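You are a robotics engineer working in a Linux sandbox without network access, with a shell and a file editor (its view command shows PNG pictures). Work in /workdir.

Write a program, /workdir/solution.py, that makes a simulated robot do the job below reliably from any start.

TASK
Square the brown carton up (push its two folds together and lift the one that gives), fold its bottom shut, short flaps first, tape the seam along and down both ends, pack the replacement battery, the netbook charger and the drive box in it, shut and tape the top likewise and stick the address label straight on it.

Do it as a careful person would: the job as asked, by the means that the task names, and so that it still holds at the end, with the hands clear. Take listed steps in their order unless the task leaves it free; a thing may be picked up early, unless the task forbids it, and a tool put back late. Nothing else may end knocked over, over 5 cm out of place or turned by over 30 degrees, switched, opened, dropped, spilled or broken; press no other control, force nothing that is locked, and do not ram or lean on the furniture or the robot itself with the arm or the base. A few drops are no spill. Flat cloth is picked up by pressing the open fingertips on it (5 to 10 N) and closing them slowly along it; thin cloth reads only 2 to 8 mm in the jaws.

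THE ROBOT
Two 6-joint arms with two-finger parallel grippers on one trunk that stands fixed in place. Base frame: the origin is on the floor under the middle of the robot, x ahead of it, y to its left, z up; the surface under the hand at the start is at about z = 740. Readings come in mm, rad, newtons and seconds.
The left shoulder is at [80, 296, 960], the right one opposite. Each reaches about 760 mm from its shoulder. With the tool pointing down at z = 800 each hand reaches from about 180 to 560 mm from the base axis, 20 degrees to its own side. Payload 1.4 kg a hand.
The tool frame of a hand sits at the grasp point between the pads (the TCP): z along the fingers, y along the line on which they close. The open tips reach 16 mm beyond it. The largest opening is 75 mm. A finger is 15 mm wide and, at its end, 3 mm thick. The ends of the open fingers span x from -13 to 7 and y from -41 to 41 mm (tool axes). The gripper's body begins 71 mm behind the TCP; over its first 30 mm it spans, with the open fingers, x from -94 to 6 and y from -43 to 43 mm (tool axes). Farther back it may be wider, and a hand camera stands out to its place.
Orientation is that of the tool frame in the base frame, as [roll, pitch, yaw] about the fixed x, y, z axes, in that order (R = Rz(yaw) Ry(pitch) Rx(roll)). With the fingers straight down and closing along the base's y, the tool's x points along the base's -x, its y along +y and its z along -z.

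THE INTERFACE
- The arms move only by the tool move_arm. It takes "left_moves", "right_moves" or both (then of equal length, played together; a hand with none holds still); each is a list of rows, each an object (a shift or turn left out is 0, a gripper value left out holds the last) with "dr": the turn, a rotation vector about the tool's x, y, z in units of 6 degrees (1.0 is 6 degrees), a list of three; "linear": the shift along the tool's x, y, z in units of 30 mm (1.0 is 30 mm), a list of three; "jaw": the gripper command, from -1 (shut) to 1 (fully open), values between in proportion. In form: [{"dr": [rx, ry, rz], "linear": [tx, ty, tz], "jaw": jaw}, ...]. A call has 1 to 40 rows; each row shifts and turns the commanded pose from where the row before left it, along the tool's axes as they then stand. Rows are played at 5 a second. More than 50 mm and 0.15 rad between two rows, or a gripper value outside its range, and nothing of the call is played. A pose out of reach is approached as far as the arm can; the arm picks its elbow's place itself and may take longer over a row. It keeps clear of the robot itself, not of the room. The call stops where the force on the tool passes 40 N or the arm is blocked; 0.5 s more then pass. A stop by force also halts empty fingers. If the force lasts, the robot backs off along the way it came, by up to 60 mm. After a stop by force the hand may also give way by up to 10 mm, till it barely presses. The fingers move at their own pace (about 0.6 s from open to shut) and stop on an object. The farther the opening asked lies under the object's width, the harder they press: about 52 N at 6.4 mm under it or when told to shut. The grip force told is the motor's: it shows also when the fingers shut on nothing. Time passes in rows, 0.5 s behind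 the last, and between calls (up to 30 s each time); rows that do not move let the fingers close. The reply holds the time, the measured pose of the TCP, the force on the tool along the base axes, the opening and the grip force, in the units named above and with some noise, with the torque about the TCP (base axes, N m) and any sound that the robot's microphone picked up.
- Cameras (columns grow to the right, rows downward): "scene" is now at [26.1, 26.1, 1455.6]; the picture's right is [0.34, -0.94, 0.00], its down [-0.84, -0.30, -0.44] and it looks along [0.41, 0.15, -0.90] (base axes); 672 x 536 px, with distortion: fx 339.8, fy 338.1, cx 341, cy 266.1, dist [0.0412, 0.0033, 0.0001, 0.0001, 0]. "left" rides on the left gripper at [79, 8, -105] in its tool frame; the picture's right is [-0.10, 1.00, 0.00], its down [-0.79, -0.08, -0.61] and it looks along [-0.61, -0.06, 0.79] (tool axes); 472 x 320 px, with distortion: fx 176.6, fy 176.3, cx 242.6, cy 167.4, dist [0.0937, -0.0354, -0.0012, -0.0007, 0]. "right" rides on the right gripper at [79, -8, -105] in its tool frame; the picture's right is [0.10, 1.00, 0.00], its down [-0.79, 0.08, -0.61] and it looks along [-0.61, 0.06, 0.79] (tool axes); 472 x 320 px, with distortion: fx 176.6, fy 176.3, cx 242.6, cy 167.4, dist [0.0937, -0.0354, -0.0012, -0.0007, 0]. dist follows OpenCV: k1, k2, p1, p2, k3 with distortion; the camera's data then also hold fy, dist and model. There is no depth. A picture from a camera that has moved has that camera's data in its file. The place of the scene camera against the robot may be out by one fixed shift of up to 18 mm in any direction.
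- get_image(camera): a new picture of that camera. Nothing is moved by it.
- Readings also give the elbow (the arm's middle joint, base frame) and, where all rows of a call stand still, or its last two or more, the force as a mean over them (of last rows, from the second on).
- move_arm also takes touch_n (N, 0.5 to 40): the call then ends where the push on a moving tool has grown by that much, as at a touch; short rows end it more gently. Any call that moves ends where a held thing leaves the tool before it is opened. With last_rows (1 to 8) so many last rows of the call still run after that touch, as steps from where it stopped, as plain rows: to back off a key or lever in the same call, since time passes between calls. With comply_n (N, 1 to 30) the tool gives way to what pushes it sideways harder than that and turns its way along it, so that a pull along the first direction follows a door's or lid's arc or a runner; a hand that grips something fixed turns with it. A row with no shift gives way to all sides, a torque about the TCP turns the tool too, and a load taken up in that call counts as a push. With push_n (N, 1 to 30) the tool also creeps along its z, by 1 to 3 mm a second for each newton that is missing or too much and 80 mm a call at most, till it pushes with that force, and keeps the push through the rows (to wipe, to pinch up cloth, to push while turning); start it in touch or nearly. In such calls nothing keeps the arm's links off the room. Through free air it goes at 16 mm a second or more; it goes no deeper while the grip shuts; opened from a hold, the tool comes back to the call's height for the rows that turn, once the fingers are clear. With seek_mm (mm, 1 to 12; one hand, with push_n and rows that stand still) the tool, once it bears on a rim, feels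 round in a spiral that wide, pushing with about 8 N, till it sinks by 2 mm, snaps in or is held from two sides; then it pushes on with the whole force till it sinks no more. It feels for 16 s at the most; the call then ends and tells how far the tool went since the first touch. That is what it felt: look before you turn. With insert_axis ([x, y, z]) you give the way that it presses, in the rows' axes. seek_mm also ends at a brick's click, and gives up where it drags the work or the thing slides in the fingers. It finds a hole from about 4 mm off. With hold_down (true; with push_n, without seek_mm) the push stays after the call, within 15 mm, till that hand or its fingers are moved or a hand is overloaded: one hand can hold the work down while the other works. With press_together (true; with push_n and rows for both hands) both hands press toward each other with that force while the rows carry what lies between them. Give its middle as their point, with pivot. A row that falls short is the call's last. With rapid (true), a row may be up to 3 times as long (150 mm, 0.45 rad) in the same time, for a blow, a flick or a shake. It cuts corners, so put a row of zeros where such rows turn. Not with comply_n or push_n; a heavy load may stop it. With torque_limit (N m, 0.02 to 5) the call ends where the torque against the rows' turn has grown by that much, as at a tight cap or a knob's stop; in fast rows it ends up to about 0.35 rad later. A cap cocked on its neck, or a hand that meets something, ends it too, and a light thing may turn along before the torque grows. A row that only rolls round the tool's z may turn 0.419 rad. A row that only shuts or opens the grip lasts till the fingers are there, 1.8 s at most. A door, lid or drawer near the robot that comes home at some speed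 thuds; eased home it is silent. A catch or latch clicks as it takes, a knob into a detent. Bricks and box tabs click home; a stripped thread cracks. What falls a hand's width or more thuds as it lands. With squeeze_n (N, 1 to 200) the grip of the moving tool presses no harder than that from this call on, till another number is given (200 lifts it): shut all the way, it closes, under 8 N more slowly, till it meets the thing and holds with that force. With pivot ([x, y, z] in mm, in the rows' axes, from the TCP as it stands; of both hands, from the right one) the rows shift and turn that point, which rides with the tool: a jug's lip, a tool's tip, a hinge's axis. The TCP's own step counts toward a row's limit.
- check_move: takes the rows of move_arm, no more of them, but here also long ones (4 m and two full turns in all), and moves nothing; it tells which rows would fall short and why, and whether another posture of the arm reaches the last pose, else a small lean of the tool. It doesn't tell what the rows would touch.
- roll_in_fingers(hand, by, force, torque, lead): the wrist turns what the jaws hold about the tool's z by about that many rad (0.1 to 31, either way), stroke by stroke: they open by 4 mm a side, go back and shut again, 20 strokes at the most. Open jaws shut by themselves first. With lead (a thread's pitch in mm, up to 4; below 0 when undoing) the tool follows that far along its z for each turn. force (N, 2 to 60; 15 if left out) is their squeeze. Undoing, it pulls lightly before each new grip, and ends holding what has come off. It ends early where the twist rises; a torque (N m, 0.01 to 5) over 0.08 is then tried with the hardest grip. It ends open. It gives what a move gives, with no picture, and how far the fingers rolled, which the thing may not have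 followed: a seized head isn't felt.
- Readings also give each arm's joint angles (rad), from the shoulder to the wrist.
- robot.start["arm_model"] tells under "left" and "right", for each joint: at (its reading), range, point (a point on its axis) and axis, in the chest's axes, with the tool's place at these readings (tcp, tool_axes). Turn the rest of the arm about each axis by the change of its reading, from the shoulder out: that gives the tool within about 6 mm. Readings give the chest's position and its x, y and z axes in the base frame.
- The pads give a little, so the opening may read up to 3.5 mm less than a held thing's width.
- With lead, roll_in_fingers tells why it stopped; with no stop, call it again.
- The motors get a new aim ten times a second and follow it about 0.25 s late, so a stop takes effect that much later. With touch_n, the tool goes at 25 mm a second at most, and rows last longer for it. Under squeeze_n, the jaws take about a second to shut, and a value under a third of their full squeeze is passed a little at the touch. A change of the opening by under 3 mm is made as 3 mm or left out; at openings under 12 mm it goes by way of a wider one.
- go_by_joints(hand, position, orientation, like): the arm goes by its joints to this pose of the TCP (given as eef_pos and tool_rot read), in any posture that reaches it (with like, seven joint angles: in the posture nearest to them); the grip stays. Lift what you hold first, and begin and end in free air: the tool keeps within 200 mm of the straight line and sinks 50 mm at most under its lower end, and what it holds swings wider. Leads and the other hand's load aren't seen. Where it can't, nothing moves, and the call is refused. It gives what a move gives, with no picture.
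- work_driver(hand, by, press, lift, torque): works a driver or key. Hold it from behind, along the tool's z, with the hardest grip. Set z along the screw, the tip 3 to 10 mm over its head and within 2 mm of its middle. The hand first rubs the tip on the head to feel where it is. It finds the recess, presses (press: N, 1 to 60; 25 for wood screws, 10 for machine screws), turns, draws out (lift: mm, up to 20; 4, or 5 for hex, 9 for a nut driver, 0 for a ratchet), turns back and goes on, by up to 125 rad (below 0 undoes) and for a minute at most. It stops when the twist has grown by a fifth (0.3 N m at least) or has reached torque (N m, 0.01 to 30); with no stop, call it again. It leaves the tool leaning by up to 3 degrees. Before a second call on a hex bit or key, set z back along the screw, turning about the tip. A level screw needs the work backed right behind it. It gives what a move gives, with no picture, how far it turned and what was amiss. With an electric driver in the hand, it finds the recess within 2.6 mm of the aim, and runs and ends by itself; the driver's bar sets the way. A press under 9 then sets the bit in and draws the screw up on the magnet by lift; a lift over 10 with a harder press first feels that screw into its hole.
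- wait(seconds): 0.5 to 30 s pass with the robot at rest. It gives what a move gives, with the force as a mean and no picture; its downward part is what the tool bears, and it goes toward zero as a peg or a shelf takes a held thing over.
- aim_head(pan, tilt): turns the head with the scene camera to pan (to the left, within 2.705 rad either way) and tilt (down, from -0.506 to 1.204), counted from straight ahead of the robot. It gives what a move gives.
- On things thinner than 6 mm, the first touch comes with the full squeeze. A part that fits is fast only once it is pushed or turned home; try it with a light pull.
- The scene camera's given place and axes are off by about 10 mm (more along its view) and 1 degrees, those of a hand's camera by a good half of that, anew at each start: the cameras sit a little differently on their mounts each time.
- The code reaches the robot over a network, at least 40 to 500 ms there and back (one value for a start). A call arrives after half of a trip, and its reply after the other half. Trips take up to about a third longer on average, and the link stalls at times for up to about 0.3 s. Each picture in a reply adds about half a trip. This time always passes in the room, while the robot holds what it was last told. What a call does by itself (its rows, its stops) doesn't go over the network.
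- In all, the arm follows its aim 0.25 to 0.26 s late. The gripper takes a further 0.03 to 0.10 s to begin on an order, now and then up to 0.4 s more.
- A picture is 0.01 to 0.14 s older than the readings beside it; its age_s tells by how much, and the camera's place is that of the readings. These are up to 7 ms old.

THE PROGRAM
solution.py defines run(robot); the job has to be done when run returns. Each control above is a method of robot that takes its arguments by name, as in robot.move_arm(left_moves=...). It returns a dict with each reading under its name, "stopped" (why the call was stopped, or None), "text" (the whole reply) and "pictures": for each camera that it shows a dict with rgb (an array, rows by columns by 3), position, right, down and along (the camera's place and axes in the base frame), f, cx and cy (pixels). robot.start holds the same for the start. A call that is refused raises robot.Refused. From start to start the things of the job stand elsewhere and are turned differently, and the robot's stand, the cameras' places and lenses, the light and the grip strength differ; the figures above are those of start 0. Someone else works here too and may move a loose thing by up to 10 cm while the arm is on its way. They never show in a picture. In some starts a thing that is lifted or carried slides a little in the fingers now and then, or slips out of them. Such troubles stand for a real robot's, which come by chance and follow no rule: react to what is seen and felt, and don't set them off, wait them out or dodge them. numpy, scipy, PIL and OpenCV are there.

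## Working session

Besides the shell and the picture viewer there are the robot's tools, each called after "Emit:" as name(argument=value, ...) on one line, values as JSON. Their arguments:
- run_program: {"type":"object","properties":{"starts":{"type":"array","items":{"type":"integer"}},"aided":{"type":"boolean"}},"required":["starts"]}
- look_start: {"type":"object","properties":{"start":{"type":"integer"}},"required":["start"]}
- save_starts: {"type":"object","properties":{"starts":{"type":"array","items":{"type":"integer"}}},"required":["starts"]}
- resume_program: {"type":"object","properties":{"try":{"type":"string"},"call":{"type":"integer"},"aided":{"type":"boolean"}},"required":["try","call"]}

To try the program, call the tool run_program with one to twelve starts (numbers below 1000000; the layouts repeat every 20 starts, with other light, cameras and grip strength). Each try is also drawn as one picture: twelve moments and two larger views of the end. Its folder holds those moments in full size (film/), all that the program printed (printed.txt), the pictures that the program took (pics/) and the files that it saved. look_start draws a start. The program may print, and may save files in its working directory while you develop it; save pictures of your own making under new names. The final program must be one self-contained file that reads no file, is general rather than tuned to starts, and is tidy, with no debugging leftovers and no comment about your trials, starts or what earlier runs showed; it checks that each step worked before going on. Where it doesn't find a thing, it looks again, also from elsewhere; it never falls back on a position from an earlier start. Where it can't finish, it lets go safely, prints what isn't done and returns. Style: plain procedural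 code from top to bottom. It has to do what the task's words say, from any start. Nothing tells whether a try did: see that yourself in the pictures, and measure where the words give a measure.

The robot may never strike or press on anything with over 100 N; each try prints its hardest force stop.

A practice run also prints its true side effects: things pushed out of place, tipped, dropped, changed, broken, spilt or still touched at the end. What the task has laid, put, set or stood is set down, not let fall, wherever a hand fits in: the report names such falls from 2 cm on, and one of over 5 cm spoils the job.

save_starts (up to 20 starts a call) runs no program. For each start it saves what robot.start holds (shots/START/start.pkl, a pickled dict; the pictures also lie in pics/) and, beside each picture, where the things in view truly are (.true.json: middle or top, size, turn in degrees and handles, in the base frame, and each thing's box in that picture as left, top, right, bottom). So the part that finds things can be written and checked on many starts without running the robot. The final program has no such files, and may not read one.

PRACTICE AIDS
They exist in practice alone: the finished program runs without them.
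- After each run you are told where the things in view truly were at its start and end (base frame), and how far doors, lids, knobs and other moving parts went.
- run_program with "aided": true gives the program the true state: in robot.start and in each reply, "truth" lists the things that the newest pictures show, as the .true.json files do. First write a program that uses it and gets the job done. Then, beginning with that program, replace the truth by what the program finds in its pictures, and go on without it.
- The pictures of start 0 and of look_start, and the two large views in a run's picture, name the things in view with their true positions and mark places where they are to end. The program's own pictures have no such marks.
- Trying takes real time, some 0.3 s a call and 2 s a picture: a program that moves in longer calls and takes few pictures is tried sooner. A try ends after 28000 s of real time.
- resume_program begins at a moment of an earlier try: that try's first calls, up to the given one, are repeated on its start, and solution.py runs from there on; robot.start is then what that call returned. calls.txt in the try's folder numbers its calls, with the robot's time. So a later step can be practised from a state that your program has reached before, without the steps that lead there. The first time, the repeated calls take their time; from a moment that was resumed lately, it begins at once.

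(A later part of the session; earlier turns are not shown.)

```bash
cd /workdir; cat src/things.py src/vision.py src/debug.py; cat mk.sh dry.py last.sh
```

```text
# ---------------------------------------------------------------- the things of the job

DARK, WHITE, CARD, RED, BLUE, PAPER, ROLL = range(7)
# How brightness, green / blue and red / green change from a thing of each kind to what lies round it.
CONTRAST = np.array([(1.2, 0.6, 0.6), (-1.3, 0, 0), (0.8, 11, -18), (0.2, 0.6, -2), (0, 1.8, -0.5), (-2.5, 1.5, 0), (0, -1, -4.5)])
HALF = vec(113, 73, 45.5)       # half the squared carton: along the seam, across it, along its walls
FLAP = 70.0
things = {}


def part(middle, half, kind, bevel=0.5, axes=np.eye(3)):
    return np.array(middle, float), axes, np.array(half, float), kind, bevel


MODELS = {
    "battery": [part((0, 0, 9), (93.5, 22.7, 8.8), DARK, 2)],
    "charger": [part((0, 0, 14), (45.5, 19.5, 13.5), DARK, 4)],
    "drive box": [part((0, 0, 11), (50, 28, 11), BLUE)],
    "feeder": [part((0, 0, 37), (60, 59, 37), DARK, 3), part((0, -26, 75), (38, 57, 0.2), WHITE)],
    "gun": [part((35, 9, 29), (53.5, 53.5, 24), ROLL, 53.5), part((35, 9, 55), (37, 37, 1), RED, 37),
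            part((-89, -17.5, 29), (65, 11, 15), RED, 5), part((142, -50, 29), (12, 12, 28), DARK, 12)],
    "leaflet": [part((0, -28, 133), (210, 149, 1), PAPER, 0.5, turn(X, 63))],
    "flat carton": [part((140, 0, 6), (111, 116, 6), CARD), part((-40, 0, 4), (71, 113, 4), CARD),
                    part((30, 80, 12.5), (2, 33, 0.1), DARK), part((30, -80, 12.5), (2, 33, 0.1), DARK)],
}


def new_thing(name, x=0.0, y=0.0, yaw=0.0):
    things[name] = SimpleNamespace(name=name, state=vec(x, y, yaw), model=MODELS.get(name), held=None)
    return things[name]


def frame_of(thing, state=None):
    """The thing's place on the table and its axes."""
    x, y, yaw = (thing.state if state is None else state)[:3]
    return vec(x, y, TABLE), about(2, np.radians(yaw))


def parts_of(thing, state=None):
    state = thing.state if state is None else state
    origin, axes = frame_of(thing, state)
    model = thing.model(state[3:]) if callable(thing.model) else thing.model
    return [(origin + axes @ middle, axes @ own, *rest) for middle, own, *rest in model]

# ---------------------------------------------------------------- seeing

def view_from(reply, camera):
    picture = reply["pictures"][camera]
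    rgb = cv2.GaussianBlur(picture["rgb"].astype(np.float32), (0, 0), 0.7) + 8
    view = SimpleNamespace(
        camera=camera, f=vec(picture["f"], picture.get("fy", picture["f"])), c=vec(picture["cx"], picture["cy"]),
        dist=np.array(picture.get("dist", [0.0] * 5)), position=np.array(picture["position"], float),
        axes=Rot.from_matrix(axes_of(picture["right"], picture["down"], picture["along"])).as_matrix(),
        colours=np.dstack([rgb.mean(2), np.log(rgb[..., 1] / rgb[..., 2]), np.log(rgb[..., 0] / rgb[..., 1])]),
        arms={side: (arm.q + flex(arm, arm.q), arm.width) for side, arm in bot.arms.items()}, nudge=np.zeros(6))
    if camera in SIDES:
        p, R = forward(camera, bot.arms[camera].q)[:2]
        view.position, view.axes = (view.position - p) @ R, R.T @ view.axes
    return view


def look(camera):
    call("wait", seconds=0.5)
    return view_from(call("get_image", camera=camera), camera)


def shifted(pose, by):
    return pose[0] + by[:3], Rot.from_rotvec(by[3:]).as_matrix() @ pose[1]


def camera_pose(view):
    if view.camera == "scene":
        return shifted((view.position, view.axes), bot.scene_cal + view.nudge)
    cal = bot.arms[view.camera].cal
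    p, R = true_pose(view.camera, view.arms[view.camera][0], cal)
    position, axes = shifted((view.position, view.axes), cal[9:])
    return shifted((p + R @ position, R @ axes), view.nudge)


def project(view, pose, points):
    d = (points - pose[0]) @ pose[1]
    x, y = np.moveaxis(d[..., :2] / np.maximum(d[..., 2:], 1e-3), -1, 0)
    k1, k2, p1, p2, k3 = view.dist
    r2 = np.minimum(x * x + y * y, 3.0)
    g = 1 + r2 * (k1 + r2 * (k2 + r2 * k3))
    bent = np.stack([x * g + 2 * p1 * x * y + p2 * (r2 + 2 * x * x), y * g + p1 * (r2 + 2 * y * y) + 2 * p2 * x * y], -1)
    return np.where(x[..., None] ** 2 + y[..., None] ** 2 < 4, view.c + view.f * bent, -99)


def sample(image, pixels, blank=0):
    at = pixels.reshape(-1, 2).astype(np.float32)
    padded = np.resize(at, (len(at) // 1000 + 1, 1000, 2))
    values = cv2.remap(image, padded, None, cv2.INTER_LINEAR, borderValue=blank)
    return values.reshape((-1,) + image.shape[2:])[:len(at)].reshape(pixels.shape[:-1] + image.shape[2:])


def hit_distance(eye, rays, box):
    """How far along unit rays a box is met (infinite where it is not)."""
    start, way = (eye - box[0]) @ box[1], rays @ box[1] + 1e-9
    a, b = (-box[2] - start) / way, (box[2] - start) / way
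    enter, leave = np.minimum(a, b).max(-1), np.maximum(a, b).min(-1)
    return np.where((enter < leave) & (leave > 0), enter, np.inf)


def open_pixels(view):
    """1 where the robot itself is not in the picture, else 0."""
    rows, columns = view.colours.shape[:2]
    grid = np.dstack(np.meshgrid(np.arange(1.5, columns, 4), np.arange(1.5, rows, 4)))
    flat = cv2.undistortPoints(((grid - view.c) / view.f).reshape(-1, 1, 2), np.eye(3), view.dist)[:, 0]
    eye, axes = camera_pose(view)
    rays = unit(np.c_[flat, np.ones(len(flat))]) @ axes.T
    balls = np.vstack([body(bot.arms[side], q, width, holds=()) for side, (q, width) in view.arms.items()])
    to = balls[:, :3] - eye
    balls, to = balls[size(to) > balls[:, 3] + 25], to[size(to) > balls[:, 3] + 25]
    clear = (rays @ to.T < np.sqrt(size(to) ** 2 - (balls[:, 3] + 2) ** 2)).all(1) & np.isinf(hit_distance(eye, rays, CHEST))
    mask = cv2.resize(clear.reshape(grid.shape[:2]).astype(np.float32), (columns, rows))
    return cv2.erode(mask, np.ones((7, 7)), borderValue=0)


def silhouette(piece, eye, spacing):
    """Points round a part as it is seen from the eye, with the outward direction at each."""
    middle, axes, half, _, bevel = piece
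    a = np.radians(np.arange(5.625, 360, 11.25))
    ring = np.c_[np.cos(a), np.sin(a)] * bevel + np.sign(np.c_[np.cos(a), np.sin(a)]) * (half[:2] - bevel)
    corners = middle + np.vstack([np.c_[ring, np.full(len(a), z)] for z in (-half[2], half[2])]) @ axes.T
    d = (corners - eye) @ tool_axes(middle - eye, vec(0.6, 0.7, 0.3))
    hull = cv2.convexHull((1000 * d[:, :2] / np.maximum(d[:, 2:], 1)).astype(np.float32), returnPoints=False)[:, 0]
    start, edge = corners[hull], corners[np.roll(hull, -1)] - corners[hull]
    ends = np.cumsum(size(edge))
    at = np.arange(spacing / 2, ends[-1], spacing)
    i = np.searchsorted(ends, at)
    points = start[i] + edge[i] * (1 - (ends[i] - at) / size(edge[i]))[:, None]
    outward = unit(np.cross(edge[i], points - eye))
    return points, outward * np.sign(((points - middle) * outward).sum(1))[:, None]


def outline(parts, eye, spacing, others=()):
    """Visible edge points of a thing's parts: the points, their outward directions and the number of their part."""
    points, outward = zip(*[silhouette(piece, eye, spacing) for piece in parts])
    number = np.repeat(np.arange(len(parts)), [len(p) for p in points])
    points, outward = np.vstack(points), np.vstack(outward)
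    kinds, rays = np.array([piece[3] for piece in parts])[number], unit(points + 4 * outward - eye)
    keep = np.ones(len(points), bool)
    for k, piece in enumerate(list(parts) + list(others)):
        met = hit_distance(eye, rays, (piece[0], piece[1], piece[2] - piece[4] * vec(0.12, 0.12, 0)))
        keep &= (number == k) | np.isinf(met) | ((met > size(points - eye) - 1) & (kinds != piece[3]))
    return points[keep], outward[keep], number[keep]


def contrast(view, pose, parts, points, outward, number, mask, wood=None):
    """How much the picture looks like an edge at each point, from -1 to 1, and how far the point is in view."""
    narrow = np.array([piece[2][:2].min() for piece in parts])[number, None]
    depth = np.minimum(narrow, 5 + narrow / 14)
    inside, outside = project(view, pose, points - outward * depth), project(view, pose, points + outward * np.maximum(depth, 6))
    inner, outer = sample(view.colours, inside, 1), sample(view.colours, outside, 1)
    weights, seen = CONTRAST[[parts[k][3] for k in number]], sample(mask, inside)
    fits = [np.clip((differ(inner, around) * weights).sum(-1), -1, 1) for around in (outer, outer if wood is None else wood)]
    return (fits[0] + fits[1]) / 2 * seen, seen


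def differ(inner, outer):
    change = outer - inner
    change[..., 0] = np.log(np.maximum(outer[..., 0], 1) / np.maximum(inner[..., 0], 1))
    return change


def wood_colour(view, pose, mask):
    pixels = project(view, pose, np.dstack(np.meshgrid(np.arange(250, 620, 10.0), np.arange(-500, 280, 10.0), TABLE)).reshape(-1, 3))
    pixels = pixels[sample(mask, pixels) > 0.99]
    return np.median(sample(view.colours, pixels), axis=0) if len(pixels) > 600 else None


def other_parts(thing):
    return [piece for t in things.values() if t is not thing and not t.held for piece in parts_of(t)]


def search(view, thing, xs, ys, yaws):
    """Put the thing at that place within the ranges where the picture fits it best, and tell how well."""
    pose, mask, best = camera_pose(view), open_pixels(view), (-1.0, thing.state)
    for piece in other_parts(thing):
        cv2.fillConvexPoly(mask, project(view, pose, silhouette(piece, pose[0], 5)[0]).round().astype(np.int32), 0)
    wood = wood_colour(view, pose, mask)
    tiles = [np.array_split(np.arange(*span, 5.0), np.ceil((span[1] - span[0]) / 170)) for span in (xs, ys)]
    for tile in [np.dstack(np.meshgrid(x, y, 0.0)).reshape(-1, 3) for x in tiles[0] for y in tiles[1]]:
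        middle = tile.mean(0)
        for yaw in yaws:
            parts = parts_of(thing, np.r_[middle[:2], yaw, thing.state[3:]])
            points, outward, number = outline(parts, pose[0], max(p[2].max() for p in parts) / 5)
            fit, seen = contrast(view, pose, parts, points + (tile - middle)[:, None], outward, number, mask, wood)
            score = fit.sum(1) / np.maximum(seen.sum(1), 0.7 * len(points))
            if score.max() > best[0]:
                best = score.max(), np.r_[tile[score.argmax(), :2], yaw, thing.state[3:]]
    thing.state = best[1]
    return best[0]


def edge_marks(view, thing, mask, reach):
    """Where the picture shows the thing's edges, looking up to reach pixels from where they should be."""
    pose, parts = camera_pose(view), parts_of(thing)
    spacing = 4.5 * size(parts[0][0] - pose[0]) / view.f[0]
    points, outward, number = outline(parts, pose[0], spacing, other_parts(thing))
    seen = sample(mask, project(view, pose, points)) > 0.99
    points, outward, number = points[seen], outward[seen], number[seen]
    pixels = project(view, pose, points)
    along = unit(project(view, pose, points + unit(np.cross(outward, points - pose[0]))) - pixels)
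    normal = along[:, ::-1] * vec(1, -1)
    normal *= np.sign(((project(view, pose, points + outward) - pixels) * normal).sum(1))[:, None]
    offsets = np.arange(-reach - 1, reach + 2)
    profile = sum(sample(view.colours, (pixels + k * along)[:, None] + offsets[:, None] * normal[:, None], 1) for k in (-1.5, 0, 1.5)) / 3
    change = profile[:, 2:] - profile[:, :-2]
    change[..., 0] /= maximum_filter1d(profile[..., 0], 9, axis=1)[:, 1:-1] + 1
    strength = (change * CONTRAST[[parts[k][3] for k in number], None].reshape(-1, 1, 3)).sum(-1)
    peak = np.pad((strength[:, 1:-1] >= strength[:, :-2]) & (strength[:, 1:-1] >= strength[:, 2:]), ((0, 0), (1, 1)))
    k = np.clip((peak * strength * np.exp(-(offsets[1:-1] / reach) ** 2)).argmax(1), 1, 2 * reach - 1)
    before, top, after = (strength[np.arange(len(k)), k + i] for i in (-1, 0, 1))
    shift = k - reach + np.clip((before - after) / np.minimum(2 * (before - 2 * top + after), -1e-6), -1, 1)
    weight = np.clip((top - 0.08) / 0.25, 0, 1) * peak[np.arange(len(k)), k]
    own = np.array([(point - parts[k][0]) @ parts[k][1] for point, k in zip(points, number)]).reshape(-1, 3)
    return SimpleNamespace(own=own, number=number, pixels=pixels + shift[:, None] * normal, normal=normal, weight=weight)


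def edge_errors(view, pose, parts, marks):
    middles, axes = (np.array([p[i] for p in parts])[marks.number] for i in (0, 1))
    return ((project(view, pose, middles + apply(axes, marks.own)) - marks.pixels) * marks.normal).sum(1)


def adjust(views, shown, free, reaches=(6, 4, 3)):
    """Change the free arrays till the edges of the shown things lie where the views have them.

    Each entry of free is (array, expected values, their spread). Tells the share of edges that fit in each view."""
    expected, spread = (np.concatenate([np.broadcast_to(f[i], f[0].shape) for f in free]) for i in (1, 2))

    def errors(x):
        for (array, _, _), values in zip(free, np.split(expected + x * spread, np.cumsum([len(f[0]) for f in free]))):
            array[:] = values
        parts = [parts_of(thing) for thing in shown]
        return [np.concatenate([edge_errors(view, pose, p, m) for p, m in zip(parts, row)])
                for view, pose, row in zip(views, map(camera_pose, views), marks)]

    x = (np.concatenate([f[0] for f in free]) - expected) / spread
    for reach in reaches:
        marks = [[edge_marks(view, thing, mask, reach) for thing in shown] for view, mask in zip(views, map(open_pixels, views))]
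        weights = [np.concatenate([m.weight for m in row]) for row in marks]
        e = np.concatenate(errors(x))
        slope = np.column_stack([(np.concatenate(errors(x + 1e-3 * step)) - e) / 1e-3 for step in np.eye(len(x))])
        change = np.zeros(len(x))
        for scale in np.geomspace(reach, max(0.5, reach / 6), 8):
            w = np.concatenate(weights) / (1 + ((e + slope @ change) / scale) ** 2)
            change = -np.linalg.solve(slope.T @ (slope * w[:, None]) + np.eye(len(x)), slope.T @ (e * w) + x)
        x = x + change
        left = errors(x)
    return [((np.abs(e) < 1) & (w > 0.2)).sum() / max(len(e), 20) for e, w in zip(left, weights)]


def find_all(view):
    """Find every thing on the table in the scene picture."""
    places = {"leaflet": ((640, 900), (-50, 350), np.arange(-99, -80, 3)),
              "feeder": ((450, 830), (-400, 100), np.arange(-125, -54, 7)),
              "gun": ((280, 640), (-620, -180), np.arange(-30, 41, 5)),
              "flat carton": ((180, 580), (-240, 200), np.arange(-126, -54, 3))}
    for name in ("leaflet", "feeder", "gun", "flat carton", "drive box", "battery", "charger"):
        thing = new_thing(name)
        xs, ys, yaws = places.get(name, ((170, 730), (-300, 500), np.arange(0, 180, 6 if name == "battery" else 12)))
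        score = search(view, thing, xs, ys, yaws)
        fit = adjust([view], [thing], [(thing.state, thing.state.copy(), 15.0)])[0]
        thing.info = (score, fit)


def align(view):
    """Nudge a hand's view so that the things lie where its picture has them."""
    (eye, axes), mask = camera_pose(view), open_pixels(view)
    sweep = np.radians(np.arange(-8, 8.1, 1.0))
    turns = np.stack(np.meshgrid(sweep, sweep, sweep[2::3]), -1).reshape(-1, 3) @ axes.T
    score = 0
    for thing in things.values():
        parts = parts_of(thing)
        points, outward, number = outline(parts, eye, max(p[2].max() for p in parts) / 5, other_parts(thing))
        points = eye + (points - eye) @ Rot.from_rotvec(turns).as_matrix()
        score = score + (contrast(view, (eye, axes), parts, points, outward, number, mask)[0]).sum(1)
    view.nudge[3:] = turns[np.argmax(score)]
    adjust([view], list(things.values()), [(view.nudge, view.nudge.copy(), vec(12, 12, 12, 0.04, 0.04, 0.04))], (8, 6, 4, 3))


ARM_SPREAD = np.r_[np.radians([1, 1, 1.2, 3, 1.5, 1.5]), 8, 8, 6, 6, 6, 6, np.radians([0.7, 0.7, 0.7])]
SCENE_SPREAD = np.r_[13, 13, 13, np.radians([1, 1, 1])]
NUDGE_SPREAD = np.r_[0.7, 0.7, 0.7, np.radians([0.12, 0.12, 0.12])]


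def calibrate(scene, hands):
    """Work out the true places of the cameras, the hands and the things together."""
    for view in hands:
        align(view)
    free = [(bot.scene_cal, 0, SCENE_SPREAD)] + [(arm.cal, 0, ARM_SPREAD) for arm in bot.arms.values()]
    free += [(thing.state, thing.state.copy(), 30.0) for thing in things.values()] + [(view.nudge, 0, NUDGE_SPREAD) for view in hands]
    return adjust([scene] + hands, list(things.values()), free, (4, 5, 4, 3))

import pickle
np.set_printoptions(precision=1,suppress=True,linewidth=170)
DBG=SimpleNamespace(T={},n=0,seen=set())
_call=call
def call(name,**args):
    r=_call(name,**args); DBG.n+=1
    for t in r.get('truth') or []: DBG.T[t['name']]=t
    for k in r:
        if k not in DBG.seen and k not in bot.robot.start and 'allow a turn' not in k and 'mean' not in k and k not in('taken','stops so far') and 'stopped in' not in k: print(f'  [{DBG.n}] {k}: {str(r[k])[:230]}')
    if r.get('stopped'): print(f'  [{DBG.n}] STOP',r['stopped'][:200])
    return r
def snap(cam,tag):
    r=call('get_image',camera=cam); p=r['pictures'][cam]
    cv2.imwrite(tag+'.png',p['rgb'][:,:,::-1])
    pickle.dump(dict(p=p,truth=r.get('truth'),arms={h:dict(vars(a)) for h,a in bot.arms.items()}),open(tag+'.pkl','wb'))
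    return p
def show(arm,tag=''):
    p,R=pose_of(arm)
    print(f'#{DBG.n} {tag} {arm.side[0]} p',p,'err',p-arm.goal[0],np.degrees(rotvec(R@arm.goal[1].T)),'F',arm.force,'w',arm.width,'bias',np.degrees(arm.bias))
def carton(tag=''):
    T=DBG.T; c=T['brown carton']
    print(f'#{DBG.n} {tag} carton',c['centre'],c['yaw'],c['tilt'],angles())
def angles(): return ' '.join('%s:%d'%(''.join(w[0] for w in n.split()[2:]),t['now']) for n,t in sorted(DBG.T.items()) if 'now' in t and abs(t['now'])>2.5 and not n.endswith(('back wall','right wall')))
DOWN=tool_axes(-Z,-X)
CAL={3:{'left':np.r_[np.radians([0.3,-0.8,0.8,-2.0,0.7,0.3]),-5,3,4,4,2,-1,np.radians([-.1,.2,-.3])],'right':np.r_[np.radians([0.7,-0.3,0.2,0.5,2.0,0.2]),2,0,-4,1,8,9,np.radians([.8,-.6,.2])]}}
CAL[14]={'left':np.r_[np.radians([-.3,-.5,1.3,3.7,.4,-1.1]),19,-2,0,-1,6,2,np.radians([-.3,.1,1.1])],'right':np.r_[np.radians([-.4,.1,1.2,.1,-.1,-1.1]),3,1,3,-12,0,-2,np.radians([.2,-.1,-1.1])]}
def begin(robot,s=3):
    L,R=connect(robot)
    for t in robot.start.get('truth') or []: DBG.T[t['name']]=t
    for a in (L,R):
        a.cal=CAL[s][a.side]; a.goal=pose_of(a)
    return L,R
def cam_pose(h,cam,target,rollrange=range(-180,180,10),lift=0.25,floor=820):
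    sg=1 if h=='left' else -1
    al=unit(vec(-0.61,-0.06*sg,0.79)); dn=unit(vec(-0.79,-0.08*sg,-0.61))
    C=tool_axes(al-lift*dn,dn); best=None
    for a in rollrange:
        d=unit(target-cam)
        W=turn(d,a)@tool_axes(d,Z+0.01*X); R=W@C.T; p=cam-R@vec(79,8*sg,-105)
        m=inverse(h,p,R)[1]
        low=min((p+R@vec(*v))[2] for v in ((0,41,16),(0,-41,16),(-94,43,-71),(-94,-43,-71),(100,0,-105),(-44,80,-100),(-44,-80,-100)))
        sc=min(m,0.3)+min(low-floor,0)/100-abs(a)*1e-4
        if best is None or sc>best[0]: best=(sc,p,R,m,low,a)
    return best
def brief(arm,tag=''):
    p,R=pose_of(arm)
    print(f'   {tag} {arm.side[0]} p',p,'err',p-arm.goal[0],np.degrees(rotvec(R@arm.goal[1].T)),'F',arm.force)
import os,copy
def checkpoint(name,**extra):
    pickle.dump(dict(arms={h:dict(vars(a)) for h,a in bot.arms.items()},T=DBG.T,n=DBG.n,extra=extra,room=room),open(f'ck_{name}.pkl','wb'))
    print(f'== checkpoint {name} call {DBG.n}')
def restore(robot,path):
    L,R=connect(robot); d=pickle.load(open('/workdir/runs/'+path+'.pkl','rb'))
    for a in (L,R): vars(a).update(d["arms"][a.side])
    room.update(d.get("room",{}))
    DBG.T=d['T']; DBG.n=d['n']; take_readings(robot.start)
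    return L,R,d['extra']
def frame():
    c=DBG.T['brown carton']; a=np.radians(c['yaw'])
    u=vec(np.cos(a),np.sin(a),0)   # from left fold to right fold
    return np.array(c['centre'])*vec(1,1,0),u,np.cross(Z,u)
def ang(): return DBG.T['brown carton left wall']['now']
def tip(p,R,at=(-3,0,16)): return (p-R@vec(*at),R)
def look(arm,cam,target,tag,**k):
    sc,p,R,m,low,a=cam_pose(arm.side,np.array(cam,float),np.array(target,float),**k)
    if m<0.03 or sc<-0.1: print('bad view',tag,round(m,2),round(low)); return
    follow((arm,swing(arm,arm.goal,(p,R)))); call('wait',seconds=0.6); snap(arm.side,tag)
def gunframe():
    g=DBG.T['red tape gun']; return np.array(g['centre']),turn(Z,g['yaw'])
def truth_room():
    for n,t in DBG.T.items():
        if 'size' in t and 'centre' in t and 'brown' not in n:
            room[n]=[(np.array(t['centre']),turn(Z,t['yaw']),np.array(t['size'])/2)]
    room.setdefault('carton leaflet',[(vec(809,120,873),turn(Z,-90),vec(210,97,133))])
def view_pose(arm,cam,target,lift=0.3):
    sg=1 if arm.side=='left' else -1
    al=unit(vec(-0.61,-0.06*sg,0.79)); dn=unit(vec(-0.79,-0.08*sg,-0.61)); C=tool_axes(al-lift*dn,dn); d=unit(target-cam); best=None
    for a in range(-180,180,15):
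        R=turn(d,a)@tool_axes(d,Z+0.01*X)@C.T; pose=(cam-R@vec(79,8*sg,-105),R); e=ease_of(arm,pose)
        if best is None or e>best[0]: best=(e,pose)
    return best
def look(arm,cam,target,tag,**k):
    e,pose=view_pose(arm,np.array(cam,float),np.array(target,float),**k)
    if e<8: print('bad view',tag,round(e)); return
    travel(arm,pose); call('wait',seconds=0.6); snap(arm.side,tag)
#!/bin/bash
cat src/kin.py src/motion.py src/room.py src/debug.py "$@" > solution.py
"""dry-run solution.py without the simulator: arms go exactly to their goals; reports joint margins / gaps per follow"""
import sys,pickle,glob,numpy as np
G={'__name__':'x'}; exec(open('solution.py').read(),G)
bot,DBG=G['bot'],G['DBG']
def mk(side): return G['SimpleNamespace'](side=side,bias=np.zeros(6),drive=np.zeros(6),cal=np.zeros(15),load=None,holds=(),push=np.zeros(3),point=G['TIP'],jaw=75.)
def call(name,**a): DBG.n+=1; return {'stopped':None}
def follow(*moves,**k):
    DBG.n+=1; n=max(len(m[1]) for m in moves); wm,wg,wa=99,99,99
    for i in range(n):
        for arm,path,*push in moves:
            arm.goal=path[min(i,len(path)-1)]; arm.q,m=G['joints_for'](arm,*arm.goal); wm=min(wm,np.degrees(m)); arm.aim=arm.goal
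        B=[G['body'](a,a.q) for a in bot.arms.values()]
        wa=min(wa,G['ball_gap'](*B).min()); wg=min(wg,*[min(G['box_gap'](b,G['CHEST']).min(),G['box_gap'](b,G['NECK']).min()) for b in B])
    if wm<6 or wg<10 or wa<30: print(f'   !! call {DBG.n} {[m[0].side[0] for m in moves]} margin {wm:.0f} trunk {wg:.0f} arms {wa:.0f}',np.degrees(moves[0][0].q).round() if wm<6 else '')
def restore(robot,path):
    d=pickle.load(open('/workdir/runs/'+path+'.pkl','rb')); bot.arms={s:mk(s) for s in G['SIDES']}
    for s,a in bot.arms.items(): vars(a).update(d['arms'][s])
    G['room'].update(d.get('room',{})); DBG.T=d['T']; DBG.n=d['n']
    return bot.arms['left'],bot.arms['right'],d['extra']
nop=lambda *a,**k:None
G.update(felt=lambda a:a.push+1e-3,call=call,follow=follow,restore=restore,snap=nop,checkpoint=nop,brief=nop,cshow=nop,carton=nop,settle=nop,show=nop)
_cf=G.get('cframe')
G['cframe']=lambda:(DBG.plan[0].copy(),DBG.plan[1],np.cross(G['Z'],DBG.plan[1])) if hasattr(DBG,'plan') else _cf()
DBG.dry=1; G['run'](None)
#!/bin/bash
ls -d runs/* | tail -1
```

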